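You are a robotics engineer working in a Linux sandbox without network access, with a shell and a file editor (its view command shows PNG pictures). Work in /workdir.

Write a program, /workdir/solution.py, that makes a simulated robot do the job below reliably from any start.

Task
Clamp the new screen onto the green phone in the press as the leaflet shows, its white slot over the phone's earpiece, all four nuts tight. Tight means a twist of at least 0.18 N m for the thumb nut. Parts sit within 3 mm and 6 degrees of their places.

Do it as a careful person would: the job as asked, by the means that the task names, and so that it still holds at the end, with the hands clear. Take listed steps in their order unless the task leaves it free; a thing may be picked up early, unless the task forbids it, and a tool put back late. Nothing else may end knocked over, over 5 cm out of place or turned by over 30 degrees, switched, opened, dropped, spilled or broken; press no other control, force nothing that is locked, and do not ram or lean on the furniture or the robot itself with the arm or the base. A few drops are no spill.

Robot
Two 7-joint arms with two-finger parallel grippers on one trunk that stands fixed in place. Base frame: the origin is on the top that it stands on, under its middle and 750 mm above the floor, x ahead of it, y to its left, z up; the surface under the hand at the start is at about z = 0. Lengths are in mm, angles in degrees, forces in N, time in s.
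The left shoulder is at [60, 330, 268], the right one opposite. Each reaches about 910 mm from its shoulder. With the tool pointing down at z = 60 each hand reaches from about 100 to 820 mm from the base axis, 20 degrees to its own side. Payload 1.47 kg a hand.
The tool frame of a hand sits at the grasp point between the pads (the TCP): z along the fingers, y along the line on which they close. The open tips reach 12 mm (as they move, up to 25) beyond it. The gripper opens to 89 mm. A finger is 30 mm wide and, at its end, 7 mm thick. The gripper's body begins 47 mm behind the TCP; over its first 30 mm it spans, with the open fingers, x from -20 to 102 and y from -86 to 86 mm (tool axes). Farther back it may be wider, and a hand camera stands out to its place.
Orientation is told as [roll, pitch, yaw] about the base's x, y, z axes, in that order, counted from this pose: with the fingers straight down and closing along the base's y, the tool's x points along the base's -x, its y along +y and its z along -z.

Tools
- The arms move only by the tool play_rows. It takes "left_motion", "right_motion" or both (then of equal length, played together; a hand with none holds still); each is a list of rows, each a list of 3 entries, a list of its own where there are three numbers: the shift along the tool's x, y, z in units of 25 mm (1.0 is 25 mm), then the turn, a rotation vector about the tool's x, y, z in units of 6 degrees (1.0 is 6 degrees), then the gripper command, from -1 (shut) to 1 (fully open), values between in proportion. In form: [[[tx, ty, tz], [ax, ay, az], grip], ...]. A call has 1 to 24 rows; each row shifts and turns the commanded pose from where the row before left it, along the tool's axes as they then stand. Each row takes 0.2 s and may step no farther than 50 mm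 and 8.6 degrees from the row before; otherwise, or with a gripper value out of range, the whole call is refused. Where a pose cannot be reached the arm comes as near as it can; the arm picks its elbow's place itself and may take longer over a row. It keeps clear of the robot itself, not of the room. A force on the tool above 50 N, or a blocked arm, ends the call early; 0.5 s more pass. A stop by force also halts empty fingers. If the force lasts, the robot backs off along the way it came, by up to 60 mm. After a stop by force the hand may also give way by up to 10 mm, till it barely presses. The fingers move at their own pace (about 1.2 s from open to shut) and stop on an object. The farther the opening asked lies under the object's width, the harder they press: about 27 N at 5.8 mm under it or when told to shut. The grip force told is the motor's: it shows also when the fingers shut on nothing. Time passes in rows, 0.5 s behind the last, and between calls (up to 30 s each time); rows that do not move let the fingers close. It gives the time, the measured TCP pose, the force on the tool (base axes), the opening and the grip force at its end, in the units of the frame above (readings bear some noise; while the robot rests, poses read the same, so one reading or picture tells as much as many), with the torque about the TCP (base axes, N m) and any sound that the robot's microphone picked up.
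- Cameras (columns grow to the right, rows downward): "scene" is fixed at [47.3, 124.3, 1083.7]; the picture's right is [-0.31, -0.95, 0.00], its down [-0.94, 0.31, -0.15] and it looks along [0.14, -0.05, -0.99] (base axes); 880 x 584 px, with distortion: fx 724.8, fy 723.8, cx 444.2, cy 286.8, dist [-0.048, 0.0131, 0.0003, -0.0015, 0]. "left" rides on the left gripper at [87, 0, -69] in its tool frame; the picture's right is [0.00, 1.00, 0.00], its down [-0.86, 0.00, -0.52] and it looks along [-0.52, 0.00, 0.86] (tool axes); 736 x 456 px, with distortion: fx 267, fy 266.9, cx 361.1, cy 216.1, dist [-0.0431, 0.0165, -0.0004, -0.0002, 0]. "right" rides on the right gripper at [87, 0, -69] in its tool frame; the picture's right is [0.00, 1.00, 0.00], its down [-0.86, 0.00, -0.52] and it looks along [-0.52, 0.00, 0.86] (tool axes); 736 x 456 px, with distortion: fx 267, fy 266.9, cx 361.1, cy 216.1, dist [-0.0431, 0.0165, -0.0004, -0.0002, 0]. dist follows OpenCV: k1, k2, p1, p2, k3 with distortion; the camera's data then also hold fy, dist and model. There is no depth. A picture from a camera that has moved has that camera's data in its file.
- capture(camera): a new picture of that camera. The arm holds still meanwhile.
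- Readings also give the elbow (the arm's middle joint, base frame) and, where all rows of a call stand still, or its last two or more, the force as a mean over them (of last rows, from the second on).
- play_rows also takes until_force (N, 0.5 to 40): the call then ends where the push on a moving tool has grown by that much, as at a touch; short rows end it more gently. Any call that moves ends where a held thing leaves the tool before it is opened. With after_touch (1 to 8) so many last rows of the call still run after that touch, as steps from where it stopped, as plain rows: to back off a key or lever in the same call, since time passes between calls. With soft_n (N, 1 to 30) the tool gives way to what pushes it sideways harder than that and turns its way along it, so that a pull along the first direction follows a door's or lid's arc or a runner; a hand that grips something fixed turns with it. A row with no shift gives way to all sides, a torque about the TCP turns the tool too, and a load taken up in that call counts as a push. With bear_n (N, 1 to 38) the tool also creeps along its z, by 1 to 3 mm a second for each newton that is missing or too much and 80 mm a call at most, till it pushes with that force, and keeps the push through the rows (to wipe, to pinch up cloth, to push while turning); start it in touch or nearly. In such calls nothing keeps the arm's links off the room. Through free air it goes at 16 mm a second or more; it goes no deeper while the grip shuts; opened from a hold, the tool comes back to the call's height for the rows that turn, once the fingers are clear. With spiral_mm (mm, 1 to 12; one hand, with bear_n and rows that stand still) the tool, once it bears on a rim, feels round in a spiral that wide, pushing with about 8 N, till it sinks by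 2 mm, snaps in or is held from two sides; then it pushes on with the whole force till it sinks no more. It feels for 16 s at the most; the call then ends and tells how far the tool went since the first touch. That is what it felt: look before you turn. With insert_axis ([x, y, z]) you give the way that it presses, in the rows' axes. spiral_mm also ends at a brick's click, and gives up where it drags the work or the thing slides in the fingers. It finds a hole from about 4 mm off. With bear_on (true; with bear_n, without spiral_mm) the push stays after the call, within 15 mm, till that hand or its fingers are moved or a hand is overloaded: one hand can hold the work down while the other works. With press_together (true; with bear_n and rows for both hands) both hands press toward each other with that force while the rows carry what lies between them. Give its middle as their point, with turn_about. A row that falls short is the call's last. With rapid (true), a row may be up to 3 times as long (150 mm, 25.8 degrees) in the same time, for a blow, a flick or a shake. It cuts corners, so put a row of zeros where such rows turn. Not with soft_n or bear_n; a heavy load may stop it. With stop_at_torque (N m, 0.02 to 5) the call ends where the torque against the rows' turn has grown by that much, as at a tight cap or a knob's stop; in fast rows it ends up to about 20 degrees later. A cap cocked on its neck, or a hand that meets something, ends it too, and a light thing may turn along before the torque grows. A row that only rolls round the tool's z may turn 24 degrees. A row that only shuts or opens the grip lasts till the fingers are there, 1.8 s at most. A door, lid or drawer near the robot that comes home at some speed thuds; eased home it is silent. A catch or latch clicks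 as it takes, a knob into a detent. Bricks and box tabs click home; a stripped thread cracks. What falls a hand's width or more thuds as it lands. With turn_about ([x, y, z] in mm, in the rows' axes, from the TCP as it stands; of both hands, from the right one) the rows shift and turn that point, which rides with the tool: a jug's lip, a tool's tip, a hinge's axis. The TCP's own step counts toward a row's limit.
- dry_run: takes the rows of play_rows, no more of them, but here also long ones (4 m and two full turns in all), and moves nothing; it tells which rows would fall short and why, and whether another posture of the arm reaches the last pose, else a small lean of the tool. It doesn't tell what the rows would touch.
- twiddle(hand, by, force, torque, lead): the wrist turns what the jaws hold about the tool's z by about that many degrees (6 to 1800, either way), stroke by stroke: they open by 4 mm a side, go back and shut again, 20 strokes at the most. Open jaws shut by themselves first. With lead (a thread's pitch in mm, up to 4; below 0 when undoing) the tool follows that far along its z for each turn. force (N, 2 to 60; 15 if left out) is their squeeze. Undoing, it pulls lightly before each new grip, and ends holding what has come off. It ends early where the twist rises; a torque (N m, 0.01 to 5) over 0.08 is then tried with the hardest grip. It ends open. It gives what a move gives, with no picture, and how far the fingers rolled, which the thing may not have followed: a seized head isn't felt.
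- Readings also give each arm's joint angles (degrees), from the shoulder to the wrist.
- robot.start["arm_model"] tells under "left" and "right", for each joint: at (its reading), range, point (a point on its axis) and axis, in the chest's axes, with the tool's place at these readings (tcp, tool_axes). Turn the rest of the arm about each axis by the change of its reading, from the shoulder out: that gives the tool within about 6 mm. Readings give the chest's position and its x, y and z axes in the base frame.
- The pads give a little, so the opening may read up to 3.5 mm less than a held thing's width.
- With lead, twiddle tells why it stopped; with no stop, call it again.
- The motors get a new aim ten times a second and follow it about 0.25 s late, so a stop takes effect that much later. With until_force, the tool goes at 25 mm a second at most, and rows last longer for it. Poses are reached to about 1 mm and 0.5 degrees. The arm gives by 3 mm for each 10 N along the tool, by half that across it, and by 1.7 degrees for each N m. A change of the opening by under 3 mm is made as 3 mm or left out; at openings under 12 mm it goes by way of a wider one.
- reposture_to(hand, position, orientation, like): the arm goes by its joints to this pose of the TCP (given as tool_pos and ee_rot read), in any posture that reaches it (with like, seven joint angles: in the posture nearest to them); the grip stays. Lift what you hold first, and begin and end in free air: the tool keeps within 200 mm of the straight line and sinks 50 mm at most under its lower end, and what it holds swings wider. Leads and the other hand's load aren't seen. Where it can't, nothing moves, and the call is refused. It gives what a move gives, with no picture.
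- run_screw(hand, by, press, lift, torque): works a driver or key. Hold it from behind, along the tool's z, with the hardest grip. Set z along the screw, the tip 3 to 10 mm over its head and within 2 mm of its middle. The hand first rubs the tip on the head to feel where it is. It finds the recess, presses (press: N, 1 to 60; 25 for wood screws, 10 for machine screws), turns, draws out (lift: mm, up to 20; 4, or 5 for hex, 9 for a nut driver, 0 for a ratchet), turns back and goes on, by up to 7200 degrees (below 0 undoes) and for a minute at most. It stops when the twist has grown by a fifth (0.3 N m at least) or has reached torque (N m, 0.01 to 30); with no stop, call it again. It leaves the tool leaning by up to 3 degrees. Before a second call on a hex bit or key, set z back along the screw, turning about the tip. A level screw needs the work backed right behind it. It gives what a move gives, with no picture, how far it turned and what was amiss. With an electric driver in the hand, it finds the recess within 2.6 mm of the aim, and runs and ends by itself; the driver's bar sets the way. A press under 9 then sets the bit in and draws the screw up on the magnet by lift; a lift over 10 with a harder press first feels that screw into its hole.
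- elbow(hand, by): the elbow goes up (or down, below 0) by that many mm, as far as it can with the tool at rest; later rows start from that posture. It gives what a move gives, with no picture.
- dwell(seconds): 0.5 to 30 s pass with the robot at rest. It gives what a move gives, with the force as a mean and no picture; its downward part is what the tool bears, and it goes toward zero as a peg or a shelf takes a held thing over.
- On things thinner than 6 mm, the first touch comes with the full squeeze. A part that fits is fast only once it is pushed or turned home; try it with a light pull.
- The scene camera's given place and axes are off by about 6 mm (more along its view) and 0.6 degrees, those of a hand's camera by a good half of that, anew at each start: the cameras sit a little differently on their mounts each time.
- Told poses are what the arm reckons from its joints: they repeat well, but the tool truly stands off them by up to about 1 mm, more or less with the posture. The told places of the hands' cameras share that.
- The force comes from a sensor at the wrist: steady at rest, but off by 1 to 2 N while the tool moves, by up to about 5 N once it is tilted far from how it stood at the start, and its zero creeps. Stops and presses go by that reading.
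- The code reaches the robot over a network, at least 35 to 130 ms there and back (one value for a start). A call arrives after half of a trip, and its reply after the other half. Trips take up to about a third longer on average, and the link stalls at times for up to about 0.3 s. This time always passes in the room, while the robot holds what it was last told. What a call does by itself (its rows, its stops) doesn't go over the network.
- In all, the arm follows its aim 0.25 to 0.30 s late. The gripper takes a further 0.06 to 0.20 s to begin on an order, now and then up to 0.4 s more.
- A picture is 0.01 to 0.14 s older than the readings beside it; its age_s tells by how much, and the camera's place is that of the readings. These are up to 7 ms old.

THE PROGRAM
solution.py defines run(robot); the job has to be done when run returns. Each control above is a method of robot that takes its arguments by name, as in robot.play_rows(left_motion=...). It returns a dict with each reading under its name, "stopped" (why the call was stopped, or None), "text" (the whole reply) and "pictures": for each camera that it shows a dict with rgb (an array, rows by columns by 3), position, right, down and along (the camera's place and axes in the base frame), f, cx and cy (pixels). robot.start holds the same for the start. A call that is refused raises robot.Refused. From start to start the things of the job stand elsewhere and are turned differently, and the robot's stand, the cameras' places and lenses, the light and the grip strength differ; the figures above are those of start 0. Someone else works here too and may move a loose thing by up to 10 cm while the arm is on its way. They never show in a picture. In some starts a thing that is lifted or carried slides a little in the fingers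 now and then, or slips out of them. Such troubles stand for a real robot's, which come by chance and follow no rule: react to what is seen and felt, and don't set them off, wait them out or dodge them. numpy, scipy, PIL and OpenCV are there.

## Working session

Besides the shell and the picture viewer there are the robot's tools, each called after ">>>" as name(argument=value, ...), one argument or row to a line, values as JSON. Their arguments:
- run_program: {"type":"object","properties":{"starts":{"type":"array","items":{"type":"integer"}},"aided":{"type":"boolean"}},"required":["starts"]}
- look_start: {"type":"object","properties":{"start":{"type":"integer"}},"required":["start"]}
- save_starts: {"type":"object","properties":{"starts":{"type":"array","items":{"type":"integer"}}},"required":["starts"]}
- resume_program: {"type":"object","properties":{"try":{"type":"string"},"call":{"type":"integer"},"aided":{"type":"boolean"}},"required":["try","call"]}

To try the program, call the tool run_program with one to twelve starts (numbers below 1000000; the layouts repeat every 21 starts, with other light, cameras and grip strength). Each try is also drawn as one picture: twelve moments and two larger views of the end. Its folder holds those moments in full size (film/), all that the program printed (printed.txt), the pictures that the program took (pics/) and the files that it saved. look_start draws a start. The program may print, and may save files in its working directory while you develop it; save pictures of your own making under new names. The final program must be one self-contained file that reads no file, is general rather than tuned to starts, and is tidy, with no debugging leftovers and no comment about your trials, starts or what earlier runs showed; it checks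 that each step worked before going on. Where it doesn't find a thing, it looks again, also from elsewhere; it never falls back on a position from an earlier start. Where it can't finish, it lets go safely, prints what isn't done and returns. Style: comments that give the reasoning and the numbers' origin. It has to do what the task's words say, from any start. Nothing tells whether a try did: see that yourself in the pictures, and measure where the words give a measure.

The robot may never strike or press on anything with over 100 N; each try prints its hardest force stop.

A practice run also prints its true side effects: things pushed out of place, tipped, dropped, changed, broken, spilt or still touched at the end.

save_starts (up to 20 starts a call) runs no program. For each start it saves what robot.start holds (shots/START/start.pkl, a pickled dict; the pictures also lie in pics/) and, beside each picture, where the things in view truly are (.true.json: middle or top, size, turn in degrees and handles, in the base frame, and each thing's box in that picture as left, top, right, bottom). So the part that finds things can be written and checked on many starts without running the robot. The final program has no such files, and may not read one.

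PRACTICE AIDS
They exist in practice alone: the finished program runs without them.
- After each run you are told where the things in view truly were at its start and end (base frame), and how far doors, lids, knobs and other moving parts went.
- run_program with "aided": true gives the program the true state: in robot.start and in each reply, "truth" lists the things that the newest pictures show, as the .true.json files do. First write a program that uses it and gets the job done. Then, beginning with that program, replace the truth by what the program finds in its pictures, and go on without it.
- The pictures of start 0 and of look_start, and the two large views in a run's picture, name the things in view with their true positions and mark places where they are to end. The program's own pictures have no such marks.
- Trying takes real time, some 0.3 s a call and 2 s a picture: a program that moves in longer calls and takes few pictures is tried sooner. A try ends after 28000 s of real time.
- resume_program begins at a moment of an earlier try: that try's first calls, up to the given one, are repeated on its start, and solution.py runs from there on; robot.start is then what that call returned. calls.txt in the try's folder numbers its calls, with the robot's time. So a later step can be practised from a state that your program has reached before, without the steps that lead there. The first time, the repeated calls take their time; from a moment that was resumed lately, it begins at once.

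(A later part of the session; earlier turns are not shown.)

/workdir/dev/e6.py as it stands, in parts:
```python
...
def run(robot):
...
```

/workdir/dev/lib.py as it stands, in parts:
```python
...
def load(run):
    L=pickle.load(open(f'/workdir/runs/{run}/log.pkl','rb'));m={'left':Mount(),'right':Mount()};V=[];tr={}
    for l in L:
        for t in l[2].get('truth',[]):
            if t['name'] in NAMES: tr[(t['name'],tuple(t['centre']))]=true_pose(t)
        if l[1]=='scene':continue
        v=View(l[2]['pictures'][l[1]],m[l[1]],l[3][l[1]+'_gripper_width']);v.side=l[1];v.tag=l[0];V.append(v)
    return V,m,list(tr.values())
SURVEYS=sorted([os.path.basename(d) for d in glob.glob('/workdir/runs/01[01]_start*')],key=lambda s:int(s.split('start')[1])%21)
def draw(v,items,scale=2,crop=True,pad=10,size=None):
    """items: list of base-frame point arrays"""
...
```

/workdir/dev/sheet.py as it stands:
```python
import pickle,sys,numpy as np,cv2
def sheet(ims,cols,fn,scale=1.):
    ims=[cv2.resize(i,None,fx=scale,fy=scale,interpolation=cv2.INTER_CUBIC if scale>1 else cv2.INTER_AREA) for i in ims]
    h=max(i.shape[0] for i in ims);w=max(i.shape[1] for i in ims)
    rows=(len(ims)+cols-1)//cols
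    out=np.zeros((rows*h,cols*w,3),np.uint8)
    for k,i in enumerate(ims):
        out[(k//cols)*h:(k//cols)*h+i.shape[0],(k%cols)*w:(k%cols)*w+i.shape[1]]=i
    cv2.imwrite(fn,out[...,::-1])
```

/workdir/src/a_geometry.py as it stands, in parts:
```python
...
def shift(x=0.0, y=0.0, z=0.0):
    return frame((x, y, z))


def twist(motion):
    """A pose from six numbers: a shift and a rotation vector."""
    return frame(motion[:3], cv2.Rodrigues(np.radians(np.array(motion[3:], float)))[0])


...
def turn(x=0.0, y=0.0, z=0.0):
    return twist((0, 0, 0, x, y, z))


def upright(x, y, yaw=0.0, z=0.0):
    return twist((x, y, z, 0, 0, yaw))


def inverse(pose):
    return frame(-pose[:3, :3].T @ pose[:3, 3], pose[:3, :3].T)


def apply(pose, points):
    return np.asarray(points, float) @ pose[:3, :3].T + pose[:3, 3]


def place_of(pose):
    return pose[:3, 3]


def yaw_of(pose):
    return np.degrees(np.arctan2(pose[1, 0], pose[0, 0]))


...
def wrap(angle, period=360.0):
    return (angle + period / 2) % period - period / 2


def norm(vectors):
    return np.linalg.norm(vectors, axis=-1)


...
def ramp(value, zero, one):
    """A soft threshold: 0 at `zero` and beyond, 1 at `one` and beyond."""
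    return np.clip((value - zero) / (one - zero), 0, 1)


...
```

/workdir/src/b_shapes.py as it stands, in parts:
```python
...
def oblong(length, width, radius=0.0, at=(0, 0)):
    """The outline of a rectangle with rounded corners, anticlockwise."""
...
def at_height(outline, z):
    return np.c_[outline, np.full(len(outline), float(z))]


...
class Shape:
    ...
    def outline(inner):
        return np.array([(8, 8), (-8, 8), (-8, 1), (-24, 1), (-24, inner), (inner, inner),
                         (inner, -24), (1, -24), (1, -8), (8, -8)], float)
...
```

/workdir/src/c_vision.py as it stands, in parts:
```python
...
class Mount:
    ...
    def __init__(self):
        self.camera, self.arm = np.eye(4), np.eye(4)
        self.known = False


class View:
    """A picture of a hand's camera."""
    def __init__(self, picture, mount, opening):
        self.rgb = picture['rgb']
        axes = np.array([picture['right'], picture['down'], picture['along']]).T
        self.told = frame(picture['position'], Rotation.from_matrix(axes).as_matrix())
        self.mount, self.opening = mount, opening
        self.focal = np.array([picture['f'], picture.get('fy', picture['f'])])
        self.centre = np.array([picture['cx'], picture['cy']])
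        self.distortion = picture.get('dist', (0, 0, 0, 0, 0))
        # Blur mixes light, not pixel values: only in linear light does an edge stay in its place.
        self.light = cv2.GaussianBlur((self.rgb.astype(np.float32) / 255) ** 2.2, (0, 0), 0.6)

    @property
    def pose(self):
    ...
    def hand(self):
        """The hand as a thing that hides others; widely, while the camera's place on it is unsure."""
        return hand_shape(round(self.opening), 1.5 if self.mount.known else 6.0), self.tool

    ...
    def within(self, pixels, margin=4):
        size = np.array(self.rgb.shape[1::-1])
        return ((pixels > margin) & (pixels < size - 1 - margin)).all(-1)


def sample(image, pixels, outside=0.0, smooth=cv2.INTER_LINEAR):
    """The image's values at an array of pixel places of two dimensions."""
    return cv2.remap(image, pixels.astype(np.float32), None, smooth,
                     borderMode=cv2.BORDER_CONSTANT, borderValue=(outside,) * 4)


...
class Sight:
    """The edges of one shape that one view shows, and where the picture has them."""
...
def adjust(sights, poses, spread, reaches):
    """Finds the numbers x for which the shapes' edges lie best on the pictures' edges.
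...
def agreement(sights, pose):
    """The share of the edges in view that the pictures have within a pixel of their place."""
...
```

View /workdir/pics/s.png

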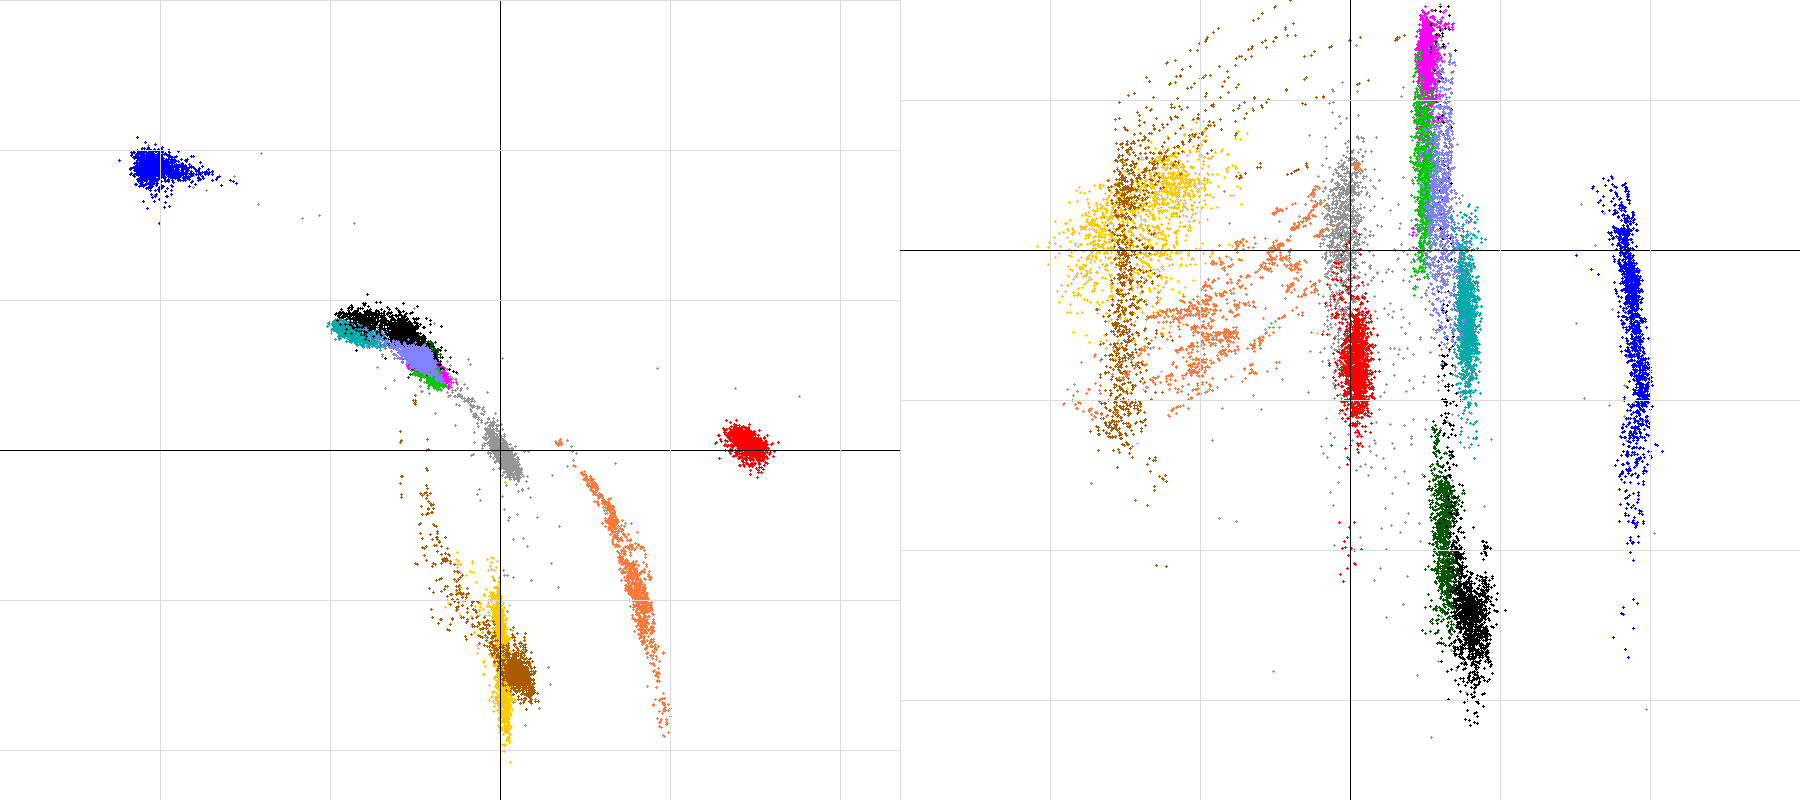

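```bash
cd /workdir/dev; python3 - <<'E'
p='/workdir/src/c_vision.py';s=open(p).read()
s=s.replace("""        self.known = False

""","""        self.known = False
        self.wood = None

""",1)
s=s.replace("""    \"\"\"What is learnt of a hand's told camera pose: how the camera sits, and how the arm stands off.\"\"\"""","""    \"\"\"What is learnt of a hand's camera: how it sits, how the arm stands off, how it sees the wood.\"\"\"""")
s=s.replace('''

def sample(image''','''
    def cover(self, things):
        """A picture that is 1 where the things, each a (shape, pose), stand."""
        mask = np.zeros(self.rgb.shape[:2], np.uint8)
        camera = self.pose
        for shape, pose in things:
            for corners in shape.corners:
                # Filled with points, as the lens bends long edges and parts may lie behind it.
                pairs = corners[:, None] + (corners - corners[:, None]) * np.linspace(0, 0.5, 5)[:, None, None, None]
                points = apply(pose, (pairs if len(corners) <= 8 else corners).reshape(-1, 3))
                points = points[(points - place_of(camera)) @ camera[:3, 2] > 10]
                if len(points):
                    fill(mask, self.pixels(points, camera))
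        return mask

    @property
    def open_view(self):
        """1 where the picture isn't taken up by the hand."""
        if self.cache.get('known') != self.mount.known:
            self.cache.update(known=self.mount.known, open=1 - self.cover([self.hand]).astype(np.float32))
        return self.cache['open']

    @property
    def tints(self):
        """Red over green, blue over green and brightness, as logarithms: shade changes only the last."""
        red, green, blue = cv2.split(np.log(self.light + 0.004))
        return np.dstack([red - green, blue - green, (red + green + blue) / 3])

    def colour(self, name):
        """How much each pixel looks like that stuff, from 0 to 1."""
        if name not in self.cache:
            self.cache.update(colours(*cv2.split(self.tints - self.mount.wood)))
        return self.cache[name]


def colours(red, blue, bright):
    """Sorts tints that are taken relative to the table's wood, which undoes a camera's colour cast.

    As (red, blue) the stuffs lie at: yellow plastic and brass (0, -1.4), the pad (1.5, 0), the bars
    (-2, 1.9), the press (-0.85, 0.8), and all that is white, grey or black (-0.45, 0.6). The
    thresholds run about midway between them. Brass that glares drifts to (-0.55, 0).
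    """
    grey = ramp(np.hypot(red + 0.55, blue - 0.7), 0.6, 0.4)
    teal = grey * ramp(red, -0.55, -0.7) * ramp(bright, -2.0, -1.4)
    orange = ramp(red, 0.35, 0.55) * ramp(red, 1.3, 1.1) * ramp(blue, 0.0, -0.2)
    found = {
        'wood': ramp(np.hypot(red, 0.8 * blue), 0.42, 0.26),
        'yellow': ramp(-blue - 1.2 * np.clip(red, -0.55, 0), 0.35, 0.7) * ramp(red, 0.9, 0.6),
        'red': ramp(red, 0.8, 1.15) * ramp(blue, -0.6, -0.35),
        'blue': ramp(blue, 1.1, 1.45),
        'teal': teal,
        'orange': orange,
        'dark': grey * ramp(bright, -1.0, -1.6),
        'light': (grey - teal) * ramp(bright, -1.4, -0.8),
        'grey': np.maximum(grey - teal, orange),
    }
    return {name: share.astype(np.float32) for name, share in found.items()}


def fill(mask, pixels):
    cv2.fillConvexPoly(mask, cv2.convexHull((16 * pixels).round().astype(np.int32)), 1, shift=4)


def sample(image''')
s=s.replace("""** 2.2, (0, 0), 0.6)
""","""** 2.2, (0, 0), 0.6)
        self.cache = {}
""")
open(p,'w').write(s)
E
cat > ../src/d_finding.py <<'E'


# --------------------------------------------------------------------------------------
# Finding parts: colour gives places, silhouettes give the rough pose, edges the fine one.
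# --------------------------------------------------------------------------------------

COLOUR = {'press': 'teal', 'stop': 'yellow', 'pad': 'red', 'phone': 'grey', 'screen': 'grey',
          'plate': 'grey', 'bar': 'blue', 'washer': 'light', 'nut': 'yellow'}
HEIGHT = {kind: max(corners[:, 2].max() for corners in shape.corners) for kind, shape in SHAPES.items()}
# The screen lies on a stand and the washers on a rail; all else lies on the table.
LEVEL = {'screen': 12.0, 'washer': 10.0}
# The part of the table that the arms reach, as (x from, x to, y from, y to).
TABLE = (-40.0, 660.0, -680.0, 780.0)


def grid(box, step, z=0.0):
    x, y = np.meshgrid(np.arange(box[0], box[1], step), np.arange(box[2], box[3], step), indexing='ij')
    return np.dstack([x, y, np.full(x.shape, z)])


def learn_wood(mount, views):
    """Most of the table in front of the robot is bare, so the median tint there is the wood's."""
    points = grid((0, 470, -450, 550), 10)
    tints = []
    for view in views:
        pixels = view.pixels(points)
        tints.append(sample(view.tints, pixels)[sample(view.open_view, pixels) > 0.99])
    mount.wood = np.median(np.concatenate(tints), 0).astype(np.float32)


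def top_view(views, names, box, step, z):
    """The colours on the plane z as seen from above. Near and steep views count most; glare, the
    arms and all that is far off the plane show elsewhere in each view and are outvoted."""
    points = grid(box, step, z)
    total, sums = 1e-12, dict.fromkeys(names, 0.0)
    for view in views:
        pixels, ray = view.pixels(points), place_of(view.pose) - points
        weight = sample(view.open_view, pixels) * (ray[..., 2] / norm(ray)) ** 2 / norm(ray) ** 2
        total = total + weight
        for name in names:
            sums[name] = sums[name] + weight * sample(view.colour(name), pixels)
    return {name: (sums[name] / total).astype(np.float32) for name in names}


def spots(image, box, step, size, count, rim=6.0):
    """The best places, as (merit, x, y, yaw), for a patch of that size with none of its colour round it.

    The size is a length and a width, or a diameter.
    """
    half = int((np.hypot(*np.resize(size, 2)) / 2 + rim) / step) + 2
    x, y = np.mgrid[-half:half + 1, -half:half + 1] * step
    yaws = range(0, 180, 5) if len(size) == 2 else (0,)
    merits = []
    for yaw in np.radians(yaws):
        along, across = x * np.cos(yaw) + y * np.sin(yaw), y * np.cos(yaw) - x * np.sin(yaw)
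        out = (np.maximum(abs(along) - size[0] / 2, abs(across) - size[1] / 2) if len(size) == 2
               else np.hypot(x, y) - size[0] / 2)
        inside, around = out < -1, (out > 1.5) & (out < 1.5 + rim)
        kernel = (inside / inside.sum() - around / around.sum()).astype(np.float32)
        merits.append(cv2.filter2D(image, -1, kernel, borderType=cv2.BORDER_CONSTANT))
    best, which = np.max(merits, 0), np.argmax(merits, 0)
    peaks = np.argwhere((best == ndimage.maximum_filter(best, int(1.5 * min(size) / step))) & (best > 0.25))
    found = [(best[i, j], box[0] + i * step, box[2] + j * step, yaws[which[i, j]]) for i, j in peaks]
    return sorted(found, reverse=True)[:count]


class Silhouette:
    """Tells for many poses of a part how well its outline covers its colour in one view."""

    def __init__(self, view, kind, pose, others=(), room=20.0):
        self.view, self.camera, self.shape = view, view.pose, SHAPES[kind]
        self.corners = np.concatenate(self.shape.corners)
        self.cuts = np.cumsum([len(corners) for corners in self.shape.corners])[:-1]
        near = apply(pose, self.corners)[:, None] + room * np.r_[np.eye(3), -np.eye(3)]
        pixels = view.pixels(near).reshape(-1, 2)
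        self.origin, far = pixels.min(0).clip(-300, 1000), pixels.max(0).clip(-300, 1000)
        # Some 100 pixels across are enough for a rough pose, and keep the search quick.
        self.step = max(0.7, (far - self.origin).max() / 110)
        patch = self.origin + grid((0, far[1] - self.origin[1] + 1, 0, far[0] - self.origin[0] + 1),
                                   self.step)[..., 1::-1]
        shown = view.open_view * (1 - view.cover(others)) if others else view.open_view
        self.shown = sample(shown, patch)
        self.votes = self.shown * (2 * sample(view.colour(COLOUR[kind]), patch) - 1)
        self.area = max(self.mask(pose).sum(), 1)

    def mask(self, pose):
        mask = np.zeros(self.votes.shape, np.uint8)
        pixels = (self.view.pixels(apply(pose, self.corners), self.camera) - self.origin) / self.step
        for piece in np.split(pixels, self.cuts):
            fill(mask, piece)
        return mask

    def merit(self, pose):
        return self.votes[self.mask(pose) > 0].sum() / self.area

    def match(self, pose):
        """The share of the part's colour inside its outline less that just outside: 1 at best."""
        mask = self.mask(pose)
        around = cv2.dilate(mask, np.ones((7, 7), np.uint8)) > cv2.dilate(mask, np.ones((3, 3), np.uint8))
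        inside, outside = (self.votes[where].sum() / max(self.shown[where].sum(), 1) for where in (mask > 0, around))
        return (inside - outside) / 2


def climb(merit, pose, steps, halvings=3):
    """Improves a pose by trying the given steps (each a twist, in its own axes) to and fro."""
    best, steps = merit(pose), np.array(steps, float)
    for _ in range(halvings):
        for _ in range(8):
            before = best
            for step in np.r_[steps, -steps]:
                value = merit(pose @ twist(step))
                if value > best:
                    best, pose = value, pose @ twist(step)
            if best == before:
                break
        steps = steps / 2
    return best, pose


def best_views(views, pose, count=4):
    """The views that show a place nearest and most from above."""
    point = place_of(pose)
    showing = [view for view in views if sample(view.open_view, view.pixels(point)[None, None])[0, 0] > 0.5]
    return sorted(showing, key=lambda view: norm(place_of(view.pose) - point))[:count]


def fit_edges(kind, pose, views, others=(), spread=(3, 3, 0, 0, 0, 4), reaches=(3, 2, 1.5, 1.5)):
    """The pose near the given one that the edges ask for, and how well they agree with it."""
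    sights = [Sight(view, SHAPES[kind], pose, others) for view in views]
    x = adjust(sights, lambda x: [(pose @ twist(x), None)] * len(sights), spread, reaches)
    return pose @ twist(x), agreement(sights, pose @ twist(x))


def fit_lying(kind, pose, views, others=(), any_yaw=False):
    """Fits a part that lies level near `pose`; gives its pose and a grade from 0 to 1."""
    views = best_views(views, pose)
    if not views:
        return pose, 0.0
    outlines = [Silhouette(view, kind, pose, others) for view in views]

    def merit(pose):
        return sum(outline.merit(pose) for outline in outlines)

    middle = shift(-5, -5) if kind == 'stop' else np.eye(4)
    seeds = [pose]
    if any_yaw and kind == 'stop':
        seeds = sorted((pose @ turn(z=yaw) @ inverse(middle) for yaw in range(0, 360, 20)), key=merit)[-4:]
    steps = [(3, 0, 0, 0, 0, 0), (0, 3, 0, 0, 0, 0)]
    if kind not in ('nut', 'washer'):
        steps.append((0, 0, 0, 0, 0, 10 if kind == 'stop' else 3))
    pose = max((climb(merit, seed, steps) for seed in seeds), key=lambda pair: pair[0])[1]
    if kind in ('phone', 'screen'):
        pose = max((pose, pose @ turn(z=180)), key=lambda pose: face_match(kind, pose, views))
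    pose, edges = fit_edges(kind, pose, views, others)
    colour = np.mean([outline.match(pose) for outline in outlines])
    return pose, max(colour, 0) * edges


def shares(views, name, pose, outline, z):
    """The mean share of a colour over a flat patch of a part, for each view that shows it."""
    weights = np.linspace(0.15, 0.85, 5)[:, None]
    points = at_height((outline[0] + weights * (outline[1] - outline[0]))[:, None].__add__(
        weights * (outline[3] - outline[0])).reshape(-1, 2), z)
    found = []
    for view in views:
        pixels = view.pixels(apply(pose, points))[None]
        shown = sample(view.open_view, pixels)
        if shown.mean() > 0.6:
            found.append((sample(view.colour(name), pixels) * shown).sum() / shown.sum())
    return found or [0.0]


def face_match(kind, pose, views):
    """How much the upper face looks like that kind's, its ends this way round."""
    def share(name, outline, pick=np.median):
        return pick(shares(views, name, pose, outline, HEIGHT[kind]))

    if kind == 'phone':
        return (share('orange', BATTERY) + share('light', oblong(40, 44, at=(14, 0)))
                + share('dark', oblong(4, 50, at=(49.5, 0)))) / 3
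    if kind == 'plate':
        return min(share('light', oblong(30, 50, at=(x, 0))) for x in (-32, 0, 50))
    return share('dark', oblong(100, 50), max)


SIZES = {'teal': (190, 130), 'red': (132, 62), 'grey': (132, 62), 'blue': (124, 24), 'yellow': (27,), 'light': (20,)}


def candidates(kinds, views, box=TABLE, others=(), step=2.0):
    """All places in the box that look like one of these kinds, as (grade, kind, pose), best first."""
    names = {COLOUR[kind] for kind in kinds}
    top = top_view(views, names, box, step, 9.0)
    found = []
    for name in names:
        for _, x, y, yaw in spots(top[name], box, step, SIZES[name], 12 if len(SIZES[name]) == 1 else 5):
            rivals = []
            for kind in (kind for kind in COLOUR if COLOUR[kind] == name):
                pose, grade = fit_lying(kind, upright(x, y, yaw, LEVEL.get(kind, 0)), views, others, True)
                if name == 'grey':
                    grade *= face_match(kind, pose, best_views(views, pose))
                rivals.append((grade, kind, pose))
            found.append(max(rivals, key=lambda rival: rival[0]))
    return sorted((entry for entry in found if entry[1] in kinds), key=lambda entry: -entry[0])


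def calibrate(mounts, views, things, reaches):
    """Fits the cameras' mounts and the places of things, each a (kind, pose), to all views at once.

    The spreads are those of the robot's description: a camera sits some mm and a third of a
    degree off its told place, more along its view, and an arm stands off by up to a millimetre.
    """
    sights = [(k, Sight(view, SHAPES[kind], pose)) for k, (kind, pose) in enumerate(things)
              for view in views if view.within(view.pixels(place_of(pose)))]
    sights = [(k, sight) for k, sight in sights if sight.share > 0.6]
    first = 9 * len(mounts)

    def state(x):
        return ({mount: (mount.arm @ shift(*x[9 * i + 6:9 * i + 9]), mount.camera @ twist(x[9 * i:9 * i + 6]))
                 for i, mount in enumerate(mounts)},
                [pose @ upright(*x[first + 3 * k:first + 3 * k + 3]) for k, (_, pose) in enumerate(things)])

    def poses(x):
        fitted, places = state(x)
        cameras = {view: fitted[view.mount][0] @ view.told @ fitted[view.mount][1] for view in views}
        return [(places[k], cameras[sight.view]) for k, sight in sights]

    spread = [4, 4, 7, 0.5, 0.5, 0.5, 0.7, 0.7, 0.7] * len(mounts) + [5, 5, 5] * len(things)
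    fitted, places = state(adjust([sight for _, sight in sights], poses, spread, reaches))
    for mount in mounts:
        mount.arm, mount.camera = fitted[mount]
        mount.known = True
    return [(kind, pose) for (kind, _), pose in zip(things, places)]
E
cat > t6.py <<'E'
from lib import *
import time
from multiprocessing import Pool
COUNT={'press':1,'stop':4,'pad':1,'phone':1,'screen':1,'plate':1,'bar':2,'washer':4,'nut':4}
def pick(c):
    out=[]
    for k,n in COUNT.items(): out+=[e for e in c if e[1]==k][:n]
    return out
def go(run):
    cv2.setNumThreads(1)
    V,m,tr=load(run);t=time.time()
    for h in m: learn_wood(m[h],[v for v in V if v.side==h])
    big=('press','pad','phone','screen','plate','bar')
    c=pick(candidates(big,V));t1=time.time()
    g0=min(e[0] for e in c)
    calibrate(list(m.values()),V,[e[1:] for e in c],(8,6,4,3,2,1.5))
    c=candidates(list(COUNT),V);s=pick(c)
    th=calibrate(list(m.values()),V,[e[1:] for e in s],(3,2,1.5))
    o=f'{run[9:]} t{t1-t:.0f},{time.time()-t1:.0f} g0 {g0:.2f}'
    for k,n in COUNT.items():
        g=[e[0] for e in c if e[1]==k];o+=f' {k} '+(f'{g[n-1]:.2f}' if len(g)>=n else 'MISSING')+(f'/{g[n]:.2f}' if len(g)>n else '')
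    for k,T in tr:
        cand=[P for kk,P in th if kk==k]
        if not cand: continue
        P=min(cand,key=lambda P:norm(P[:3,3]-T[:3,3]));d=norm(P[:3,3]-T[:3,3]);a=wrap(yaw_of(P)-yaw_of(T),{'stop':360,'phone':360,'screen':360,'nut':1e-3,'washer':1e-3}.get(k,180))
        if d>3 or abs(a)>4:o+=f'\n     {k} {T[:2,3]} d{d:.1f} a{a:.0f}'
    return o,{h:(mm.camera,mm.arm,mm.wood) for h,mm in m.items()},th
if __name__=='__main__':
    runs=[SURVEYS[int(a)] for a in sys.argv[1:]] or SURVEYS
    R=Pool(2).map(go,runs,1)
    for r in R:print(r[0])
    if len(runs)==21: pickle.dump({run:r[1:] for run,r in zip(runs,R)},open('found.pkl','wb'))
E
export OMP_NUM_THREADS=1; python3 t6.py
```

```text
21 t3,5 g0 0.20 press 0.66 stop 0.65 pad 0.80 phone 0.08/0.06 screen 0.79 plate 0.71/0.29 bar 0.76 washer 0.78/0.13 nut 0.75
     screen [354. 380.] d1.5 a180
     phone [202. 449.] d954.7 a-65
22 t3,5 g0 0.41 press 0.68 stop 0.60 pad 0.72 phone 0.66 screen 0.77/0.02 plate 0.79/0.20 bar 0.75/0.08 washer 0.72/0.20 nut 0.67
     screen [354. 580.] d2.1 a180
2 t3,5 g0 0.36 press 0.66 stop 0.66 pad 0.75 phone 0.67 screen 0.73 plate 0.24/0.24 bar 0.75/0.13 washer 0.73/0.39 nut 0.73
     screen [354. 480.] d1.5 a-180
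     plate [477. 603.] d923.9 a-44
3 t3,5 g0 0.10 press 0.71 stop 0.65 pad 0.71 phone 0.59 screen 0.81/0.02 plate 0.18/0.18 bar 0.76 washer 0.72/0.14 nut 0.75
     screen [354. 580.] d0.2 a-180
     plate [488. 666.] d886.2 a-56
4 t2,5 g0 0.18 press 0.63 stop 0.61 pad 0.77 phone 0.64 screen 0.72/0.04 plate 0.21/0.18 bar 0.73/0.09 washer 0.59/0.14 nut 0.53
     screen [349. 575.] d1.1 a-180
5 t2,5 g0 0.21 press 0.63 stop 0.62 pad 0.77 phone 0.64 screen 0.79 plate 0.63/0.16 bar 0.74/0.08 washer 0.74/0.15 nut 0.65
     screen [354. 580.] d2.8 a-180
6 t2,5 g0 0.01 press 0.64 stop 0.60 pad 0.72/0.05 phone 0.61/0.01 screen 0.76 plate 0.62 bar 0.71 washer 0.77/0.14 nut 0.69
     pad [ 464. -100.] d3.2 a-0
     screen [354. 280.] d2.2 a-180
7 t2,5 g0 0.27 press 0.63 stop 0.58 pad 0.79 phone 0.68 screen 0.75/0.02 plate 0.59/0.20 bar 0.73/0.08 washer 0.79/0.25 nut 0.70
     screen [354. 580.] d0.9 a-180
8 t3,5 g0 0.32 press 0.69 stop 0.56 pad 0.66 phone 0.50 screen 0.83/0.03 plate 0.27/0.04 bar 0.79/0.12 washer 0.80/0.16 nut 0.76
     screen [354. 480.] d1.9 a-180
9 t3,6 g0 0.42 press 0.70 stop 0.69 pad 0.74 phone 0.68 screen 0.75 plate 0.46/0.19 bar 0.76/0.12 washer 0.74/0.21 nut 0.75/0.04
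     screen [354. 480.] d1.0 a-180
10 t3,6 g0 0.42 press 0.70 stop 0.58 pad 0.79 phone 0.70 screen 0.82/0.03 plate 0.71/0.15 bar 0.80/0.10 washer 0.75/0.38 nut 0.63/0.04
     screen [353. 526.] d0.4 a180
11 t2,6 g0 0.32 press 0.66 stop 0.70 pad 0.78/0.07 phone 0.60 screen 0.68 plate 0.72/0.09 bar 0.76 washer 0.78/0.18 nut 0.64
     screen [354. 280.] d0.9 a180
33 t3,6 g0 0.20 press 0.67 stop 0.62/0.06 pad 0.58/0.02 phone 0.59 screen 0.76/0.08 plate 0.71/0.16 bar 0.71 washer 0.72/0.15 nut 0.62
     screen [354. 180.] d0.7 a180
13 t3,6 g0 0.19 press 0.65 stop 0.60 pad 0.65 phone 0.57 screen 0.72 plate 0.24/0.18 bar 0.73/0.11 washer 0.78/0.21 nut 0.72
     screen [354. 480.] d0.7 a-180
14 t3,6 g0 0.17 press 0.72 stop 0.70 pad 0.79 phone 0.50/0.03 screen 0.66 plate 0.53/0.22 bar 0.78/0.14 washer 0.73/0.15 nut 0.80
     screen [354. 480.] d1.5 a180
15 t3,5 g0 0.32 press 0.65 stop 0.62 pad 0.79 phone 0.59/0.02 screen 0.84/0.04 plate 0.47 bar 0.74/0.16 washer 0.80/0.22 nut 0.67
     screen [354. 480.] d0.4 a180
16 t3,6 g0 0.37 press 0.71 stop 0.66 pad 0.85 phone 0.66 screen 0.81 plate 0.54/0.21 bar 0.77/0.12 washer 0.74/0.37 nut 0.74
     screen [354. 480.] d1.6 a180
17 t2,5 g0 0.28 press 0.65 stop 0.65 pad 0.83 phone 0.64 screen 0.71/0.11 plate 0.49 bar 0.72 washer 0.75/0.17 nut 0.74
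     screen [304. 430.] d1.1 a180
18 t3,5 g0 0.36 press 0.69 stop 0.64 pad 0.80 phone 0.62 screen 0.80/0.03 plate 0.54/0.10 bar 0.78/0.10 washer 0.68/0.16 nut 0.78
     screen [302. 583.] d1.9 a180
19 t3,6 g0 0.35 press 0.67 stop 0.58 pad 0.75 phone 0.58 screen 0.74/0.02 plate 0.57/0.24 bar 0.78/0.12 washer 0.77/0.16 nut 0.72
     screen [354. 480.] d0.4 a-180
20 t2,5 g0 0.58 press 0.64 stop 0.65 pad 0.71 phone 0.59/0.03 screen 0.80 plate 0.81/0.27 bar 0.76 washer 0.79/0.15 nut 0.74
     screen [350. 382.] d0.8 a180
```

```bash
cd /workdir/dev; cat >> lib.py <<'E'
def loadfound(run):
    V,m,tr=load(run);c,p=pickle.load(open('/workdir/dev/found.pkl','rb'))[run]
    for h in m: m[h].camera,m[h].arm,m[h].wood=c[h];m[h].known=True
    return V,m,p
def u8(a): return (np.clip(a,0,1)*255).astype(np.uint8)
E
cat > t7.py <<'E'
from lib import *
ims=[]
for i in (0,2,3,12):
    V,m,p=loadfound(SURVEYS[i])
    t=top_view(V,['grey','teal','wood','light'],TABLE,2.,9.)
    ims.append(np.ascontiguousarray(u8(np.dstack([t['grey'],t['teal'],t['wood']*.5]))[::-1,::-1]))
sheet(ims,2,'/workdir/pics/s.png',1.2)
E
python3 t7.py
```

```text
(no output)
```

View /workdir/pics/s.png

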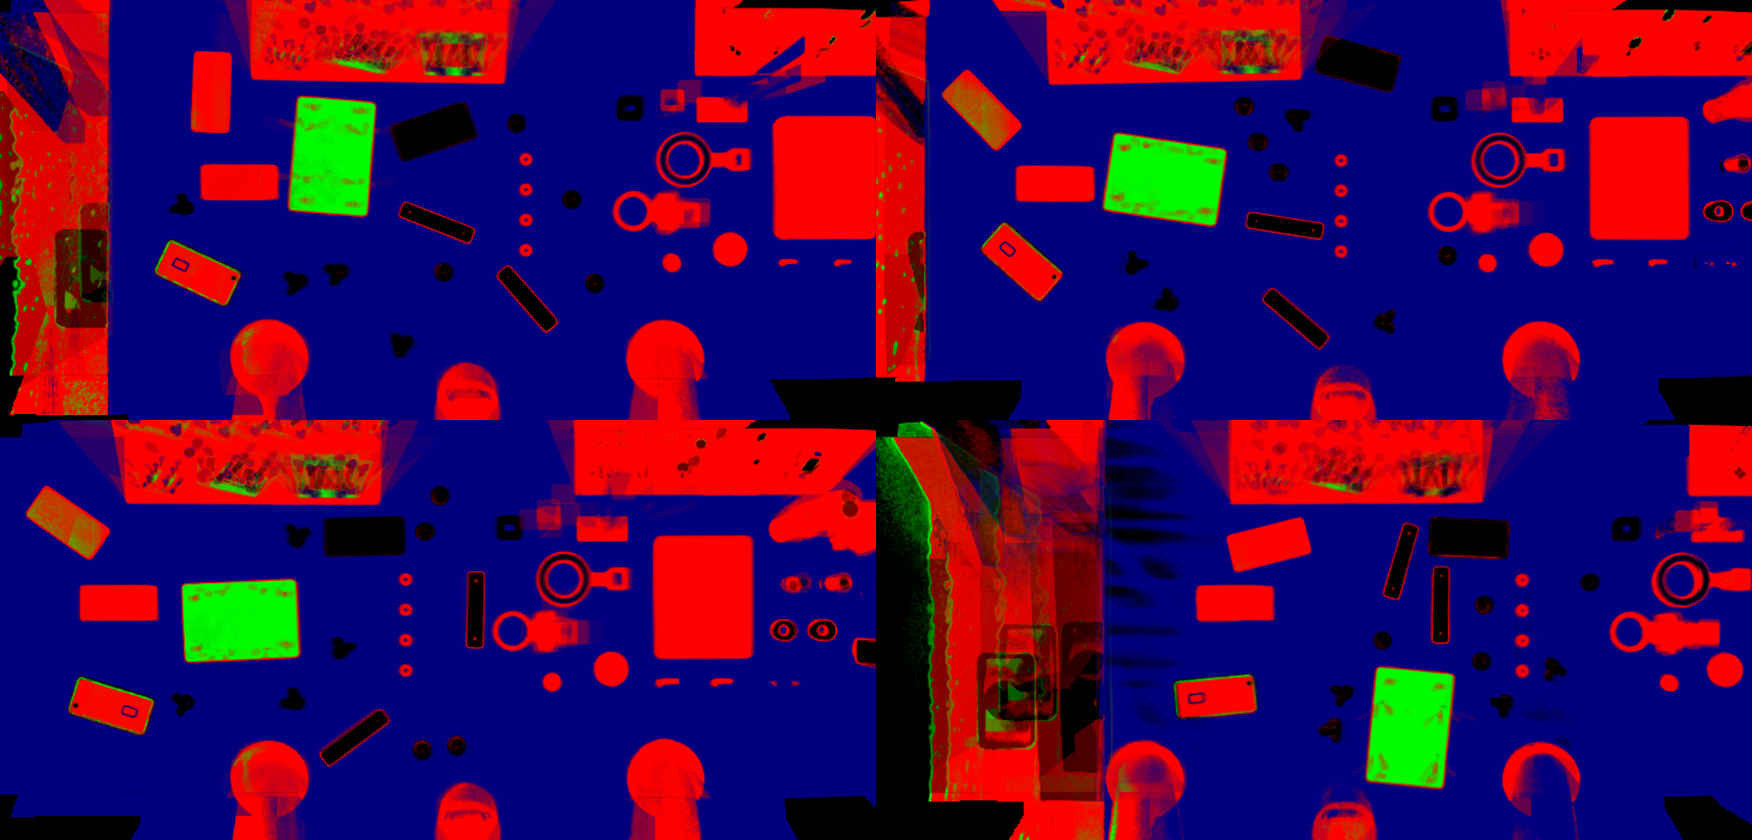

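```bash
cd /workdir/dev; cat > t8.py <<'E'
from lib import *
for i in (12,6,13):
    V,m,p=loadfound(SURVEYS[i])
    for v in V[5:]:
        o=[]
        for y in (100,250,300,350,380):
            P=grid((420,500,y,y+10),5);uv=v.pixels(P);ok=sample(v.open_view,uv)>.99
            if ok.any(): o.append(np.median((sample(v.tints,uv)-v.mount.wood)[ok],0))
        if i==12: print(*o)
# worst wood tints on free table
allw=[]
for run in SURVEYS:
    V,m,p=loadfound(run)
    t=top_view(V,['wood'],(0,500,-200,700),4.,0.)['wood'];P=grid((0,500,-200,700),4.)
    free=ndimage.binary_erosion(t>.6,iterations=4)
    for v in V:
        uv=v.pixels(P);ok=(sample(v.open_view,uv)>.99)&free&(norm(P[...,:2]-v.pose[:2,3])<350)&(P[...,0]>150)
        allw.append((sample(v.tints,uv)-v.mount.wood)[ok])
allw=np.concatenate(allw);print(np.percentile(allw,[.1,1,5,50,95,99,99.9],axis=0).T)
E
python3 t8.py
```

```text
[-0.39  0.52  0.44] [ 0.12 -0.19 -0.22] [ 0.16 -0.3  -0.13] [ 0.18 -0.31 -0.27] [ 0.18 -0.31 -0.87]
[-0.36  0.49  0.76] [ 0.13 -0.24 -0.1 ] [ 0.16 -0.33  0.07] [ 0.16 -0.32 -0.08] [ 0.16 -0.31 -0.59]
[-0.39  0.52  0.58] [ 0.13 -0.22 -0.1 ] [ 0.15 -0.29  0.12] [ 0.15 -0.28  0.  ] [ 0.16 -0.28 -0.58]
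[-0.39  0.52  0.5 ] [ 0.09 -0.19 -0.04] [ 0.16 -0.32 -0.02] [ 0.17 -0.31 -0.3 ] [ 0.18 -0.32 -0.87]
[[-0.15 -0.07 -0.04  0.02  0.09  0.12  0.17]
 [-0.27 -0.2  -0.15 -0.04  0.06  0.11  0.17]
 [-1.42 -0.91 -0.59  0.13  0.61  0.81  1.19]]
```

```bash
cd /workdir/dev; python3 - <<'E'
p='/workdir/src/c_vision.py';s=open(p).read()
s=s.replace("""'wood': ramp(np.hypot(red, 0.8 * blue), 0.42, 0.26),""","""'wood': ramp(np.hypot(red - 0.18 * grain, blue + 0.32 * grain), 0.32, 0.18),""")
s=s.replace("""    found = {
""","""    grain = np.clip((0.18 * red - 0.32 * blue) / 0.135, -0.3, 1)
    found = {
""")
s=s.replace("0.35, 0.7) * ramp(red, 0.9, 0.6)","0.42, 0.75) * ramp(red, 0.9, 0.6)")
s=s.replace("""'light': (grey - teal) * ramp(bright, -1.4, -0.8),""","""'light': grey * ramp(bright, -1.5, -0.9),""")
s=s.replace("np.maximum(grey - teal, orange)","np.maximum(grey, orange)")
s=s.replace("""Brass that glares drifts to (-0.55, 0).""","""Brass that glares drifts to (-0.55, 0), and the wood's
    grain runs out to (0.18, -0.32).""")
s=s.replace("""        'grey': np""","""        'white': grey * ramp(red, -0.7, -0.55) * ramp(bright, -0.8, 0.0),
        'grey': np""")
open(p,'w').write(s)
p='/workdir/src/d_finding.py';s=open(p).read()
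s=s.replace("'washer': 'light'","'washer': 'white'").replace("'light': (20,)","'white': (20,)")
s=s.replace("def spots(image, box,","def spots(image, wood, box,")
s=s.replace("for a patch of that size with none of its colour round it.","for a patch of that size with wood round it.")
s=s.replace("""        kernel = (inside / inside.sum() - around / around.sum()).astype(np.float32)
        merits.append(cv2.filter2D(image, -1, kernel, borderType=cv2.BORDER_CONSTANT))
""","""        # Other things round it count half as much against it as its own colour does.
        merits.append(cv2.filter2D(image, -1, inside / inside.sum())
                      - cv2.filter2D((image + 1 - wood) / 2, -1, around / around.sum()))
""")
s=s.replace("top_view(views, names, box","top_view(views, names | {'wood'}, box").replace("def top_view(views, names | {'wood'}, box","def top_view(views, names, box")
s=s.replace("spots(top[name], box, step, SIZES[name], 12 if len(SIZES[name]) == 1 else 5)","spots(top[name], top['wood'], box, step, SIZES[name], 12 if len(SIZES[name]) == 1 else 6)")
a=s.index('def shares(');b=s.index("SIZES = ")
s=s[:a]+'''def patch_means(views, image, pose, outline, z):
    """The mean of image(view) over the middle of an oblong on a part, for each view that shows it."""
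    spread = np.linspace(0.2, 0.8, 5)
    low, high = outline.min(0), outline.max(0)
    points = apply(pose, at_height(low + (high - low) * list(itertools.product(spread, spread)), z))
    means = []
    for view in views:
        pixels = view.pixels(points)[None]
        shown = sample(view.open_view, pixels)
        means.append((sample(image(view), pixels) * shown).sum() / shown.sum() if shown.mean() > 0.6 else np.nan)
    return np.array(means)


def face_match(kind, pose, views):
    """How much the upper face looks like that kind's, from 0 to 1."""
    def share(name, outline, pick=np.median):
        means = patch_means(views, lambda view: view.colour(name), pose, outline, HEIGHT[kind])
        return pick(means[means >= 0]) if (means >= 0).any() else 0.0

    if kind == 'phone':
        return max(share('orange', BATTERY), share('dark', oblong(4, 50, at=(49.5, 0)))) * share('light', PANEL)
    if kind == 'plate':
        return min(share('light', oblong(16, 50, at=(x, 0))) for x in (-56, -32, 0, 32, 56)) ** 2
    # Glass glares in some views, but not in all.
    return share('dark', oblong(100, 50), max)


def heading(kind, pose, views):
    """Above 0 if the phone's earpiece or the screen's slot is at the pose's +x end, below 0 if not.

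    Both are pale strips on black: the number is by how much such a strip stands out from both of
    its sides at this end rather than at the other, as a logarithm of the light.
    """
    def strip(end):
        middle, *sides = (np.log(0.004 + patch_means(views, lambda view: view.light[..., 1].copy(), end,
                                                     oblong(1.5, 18, at=(x, 0)), HEIGHT[kind]))
                          for x in (57.8, 52.0, 63.0))
        rise = middle - np.maximum(*sides)
        return max(rise[rise == rise], default=0.0)
    return max(strip(pose), 0) - max(strip(pose @ turn(z=180)), 0)


'''+s[b:]
s=s.replace("""    if kind in ('phone', 'screen'):
        pose = max((pose, pose @ turn(z=180)), key=lambda pose: face_match(kind, pose, views))
    pose, edges""","""    if kind in ('phone', 'screen') and heading(kind, pose, views) < 0:
        pose = pose @ turn(z=180)
    pose, edges""")
open(p,'w').write(s)
p='t6.py';s=open(p).read()
s=s.replace("    for k,T in tr:","""    o+=' hd'+''.join(f' {heading(k,P,best_views(V,P)):.2f}' for k,P in th if k in('phone','screen'))
    for k,T in tr:""")
open(p,'w').write(s)
E
export OMP_NUM_THREADS=1; python3 t6.py
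```

```text
21 t4,7 g0 0.24 press 0.67 stop 0.65 pad 0.79 phone 0.58 screen 0.86/0.00 plate 0.72/0.13 bar 0.75 washer 0.78/0.10 nut 0.73 hd 2.44 3.46
22 t4,7 g0 0.41 press 0.68 stop 0.60 pad 0.71 phone 0.61 screen 0.82 plate 0.86/0.20 bar 0.75 washer 0.70/0.12 nut 0.66 hd 2.26 3.86
2 t4,7 g0 0.29 press 0.67 stop 0.65 pad 0.79 phone 0.60/0.06 screen 0.79 plate 0.70/0.15 bar 0.76 washer 0.73/0.14 nut 0.72 hd 2.39 3.17
3 t4,6 g0 0.20 press 0.71 stop 0.63 pad 0.72 phone 0.58 screen 0.88 plate 0.73/0.15 bar 0.76 washer 0.72/0.14 nut 0.74 hd 2.64 3.76
4 t4,7 g0 0.20 press 0.63 stop 0.59 pad 0.77 phone 0.57/0.07 screen 0.79 plate 0.27/0.16 bar 0.74 washer 0.58/0.17 nut 0.48 hd 2.40 3.25
5 t4,7 g0 0.11 press 0.64 stop 0.63 pad 0.76 phone 0.63 screen 0.86 plate 0.78/0.18 bar 0.75 washer 0.74/0.13 nut 0.64 hd 1.96 2.67
6 t4,7 g0 0.25 press 0.67 stop 0.61 pad 0.74 phone 0.59 screen 0.83 plate 0.82/0.24 bar 0.70 washer 0.78/0.18 nut 0.70 hd 2.22 3.31
     pad [ 464. -100.] d3.2 a0
7 t4,7 g0 0.03 press 0.63 stop 0.57 pad 0.78 phone 0.62 screen 0.83 plate 0.83/0.14 bar 0.73 washer 0.78/0.13 nut 0.68 hd 1.75 2.90
8 t4,7 g0 0.37 press 0.68 stop 0.55 pad 0.67 phone 0.57/0.05 screen 0.90 plate 0.79/0.36 bar 0.78 washer 0.80/0.11 nut 0.73 hd 1.91 2.39
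9 t4,7 g0 0.42 press 0.70 stop 0.67 pad 0.76 phone 0.62 screen 0.82/0.04 plate 0.77/0.23 bar 0.76/0.09 washer 0.73/0.18 nut 0.74 hd 2.35 3.24
10 t4,7 g0 0.42 press 0.70 stop 0.54 pad 0.79 phone 0.60 screen 0.88/0.38 plate 0.74/0.18 bar 0.80/0.09 washer 0.74/0.17 nut 0.62 hd 2.66 3.91
11 t4,7 g0 0.32 press 0.66 stop 0.69 pad 0.78 phone 0.57 screen 0.75 plate 0.75/0.35 bar 0.76 washer 0.77/0.16 nut 0.62 hd 1.94 2.63
33 t4,7 g0 0.20 press 0.66 stop 0.59 pad 0.59 phone 0.56 screen 0.84 plate 0.71/0.38 bar 0.71 washer 0.71/0.15 nut 0.60 hd 2.43 3.58
13 t4,7 g0 0.32 press 0.65 stop 0.58 pad 0.66 phone 0.53 screen 0.78/0.04 plate 0.70/0.19 bar 0.73 washer 0.77/0.19 nut 0.68 hd 1.84 2.52
14 t4,7 g0 0.27 press 0.73 stop 0.68 pad 0.79 phone 0.46 screen 0.70/0.06 plate 0.79/0.11 bar 0.78 washer 0.72/0.18 nut 0.78 hd 2.92 3.83
15 t4,7 g0 0.29 press 0.65 stop 0.63 pad 0.80 phone 0.59/0.06 screen 0.90 plate 0.84/0.28 bar 0.74 washer 0.80/0.13 nut 0.66 hd 2.36 3.28
16 t4,6 g0 0.40 press 0.71 stop 0.63 pad 0.85 phone 0.62 screen 0.88/0.04 plate 0.76/0.29 bar 0.77/0.11 washer 0.74/0.17 nut 0.74 hd 2.49 3.31
17 t4,6 g0 0.32 press 0.65 stop 0.64 pad 0.83 phone 0.63 screen 0.77/0.01 plate 0.81/0.34 bar 0.72 washer 0.74/0.16 nut 0.73 hd 1.77 2.14
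18 t4,6 g0 0.47 press 0.69 stop 0.62 pad 0.81 phone 0.58 screen 0.84 plate 0.82/0.21 bar 0.78 washer 0.68/0.16 nut 0.75 hd 2.26 3.21
19 t4,7 g0 0.35 press 0.68 stop 0.58 pad 0.79 phone 0.54 screen 0.83/0.04 plate 0.81/0.21 bar 0.78/0.08 washer 0.77/0.14 nut 0.70 hd 1.96 2.73
20 t4,6 g0 0.64 press 0.65 stop 0.67 pad 0.72 phone 0.66 screen 0.86/0.00 plate 0.82/0.25 bar 0.77 washer 0.78/0.17 nut 0.72 hd 2.23 3.38
```

```bash
cd /workdir/dev; cat > t9.py <<'E'
from lib import *
ims=[]
for i in (4,8,10,12,11,17):
    V,m,p=loadfound(SURVEYS[i])
    c=candidates(['plate','screen'],V)
    for g,k,T in [e for e in c if e[0]>.2 and (e[0]<.5)][:2]:
        vs=best_views(V,T);ol=[Silhouette(v,k,T) for v in vs]
        print(i,k,round(g,2),T[:2,3],[round(float(o.match(T)),2) for o in ol],round(fit_edges(k,T,vs)[1],2),round(face_match(k,T,vs),2))
        ims.append(draw(vs[0],[apply(T,SHAPES[k].edges[:,:3])],3,pad=20,size=300))
sheet(ims,5,'/workdir/pics/s.png')
E
python3 t9.py
```

```text
4 plate 0.28 [470.22 682.71] [0.94, 0.83] 0.64 0.48
8 plate 0.37 [360.33 225.96] [0.58, 0.55, 0.8, 0.67] 0.61 0.92
10 screen 0.38 [331.67 255.45] [0.66, 0.66, 0.9, 0.65] 0.63 0.84
12 plate 0.42 [ 209.49 -116.81] [0.65, 0.74, 0.63, 0.66] 0.66 0.96
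12 plate 0.36 [  81.79 -105.06] [0.65, 0.62, 0.8, 0.67] 0.54 0.98
11 plate 0.35 [258.79  50.72] [0.65, 0.66, 0.54, 0.61] 0.57 0.95
11 plate 0.31 [ 432.18 -695.54] [0.54, 0.54] 0.58 1.0
17 plate 0.37 [389.86 232.44] [0.66, 0.62, 0.63, 0.63] 0.6 0.95
17 plate 0.25 [261.88 253.86] [0.62, 0.64, 0.55, 0.64] 0.43 0.99
```

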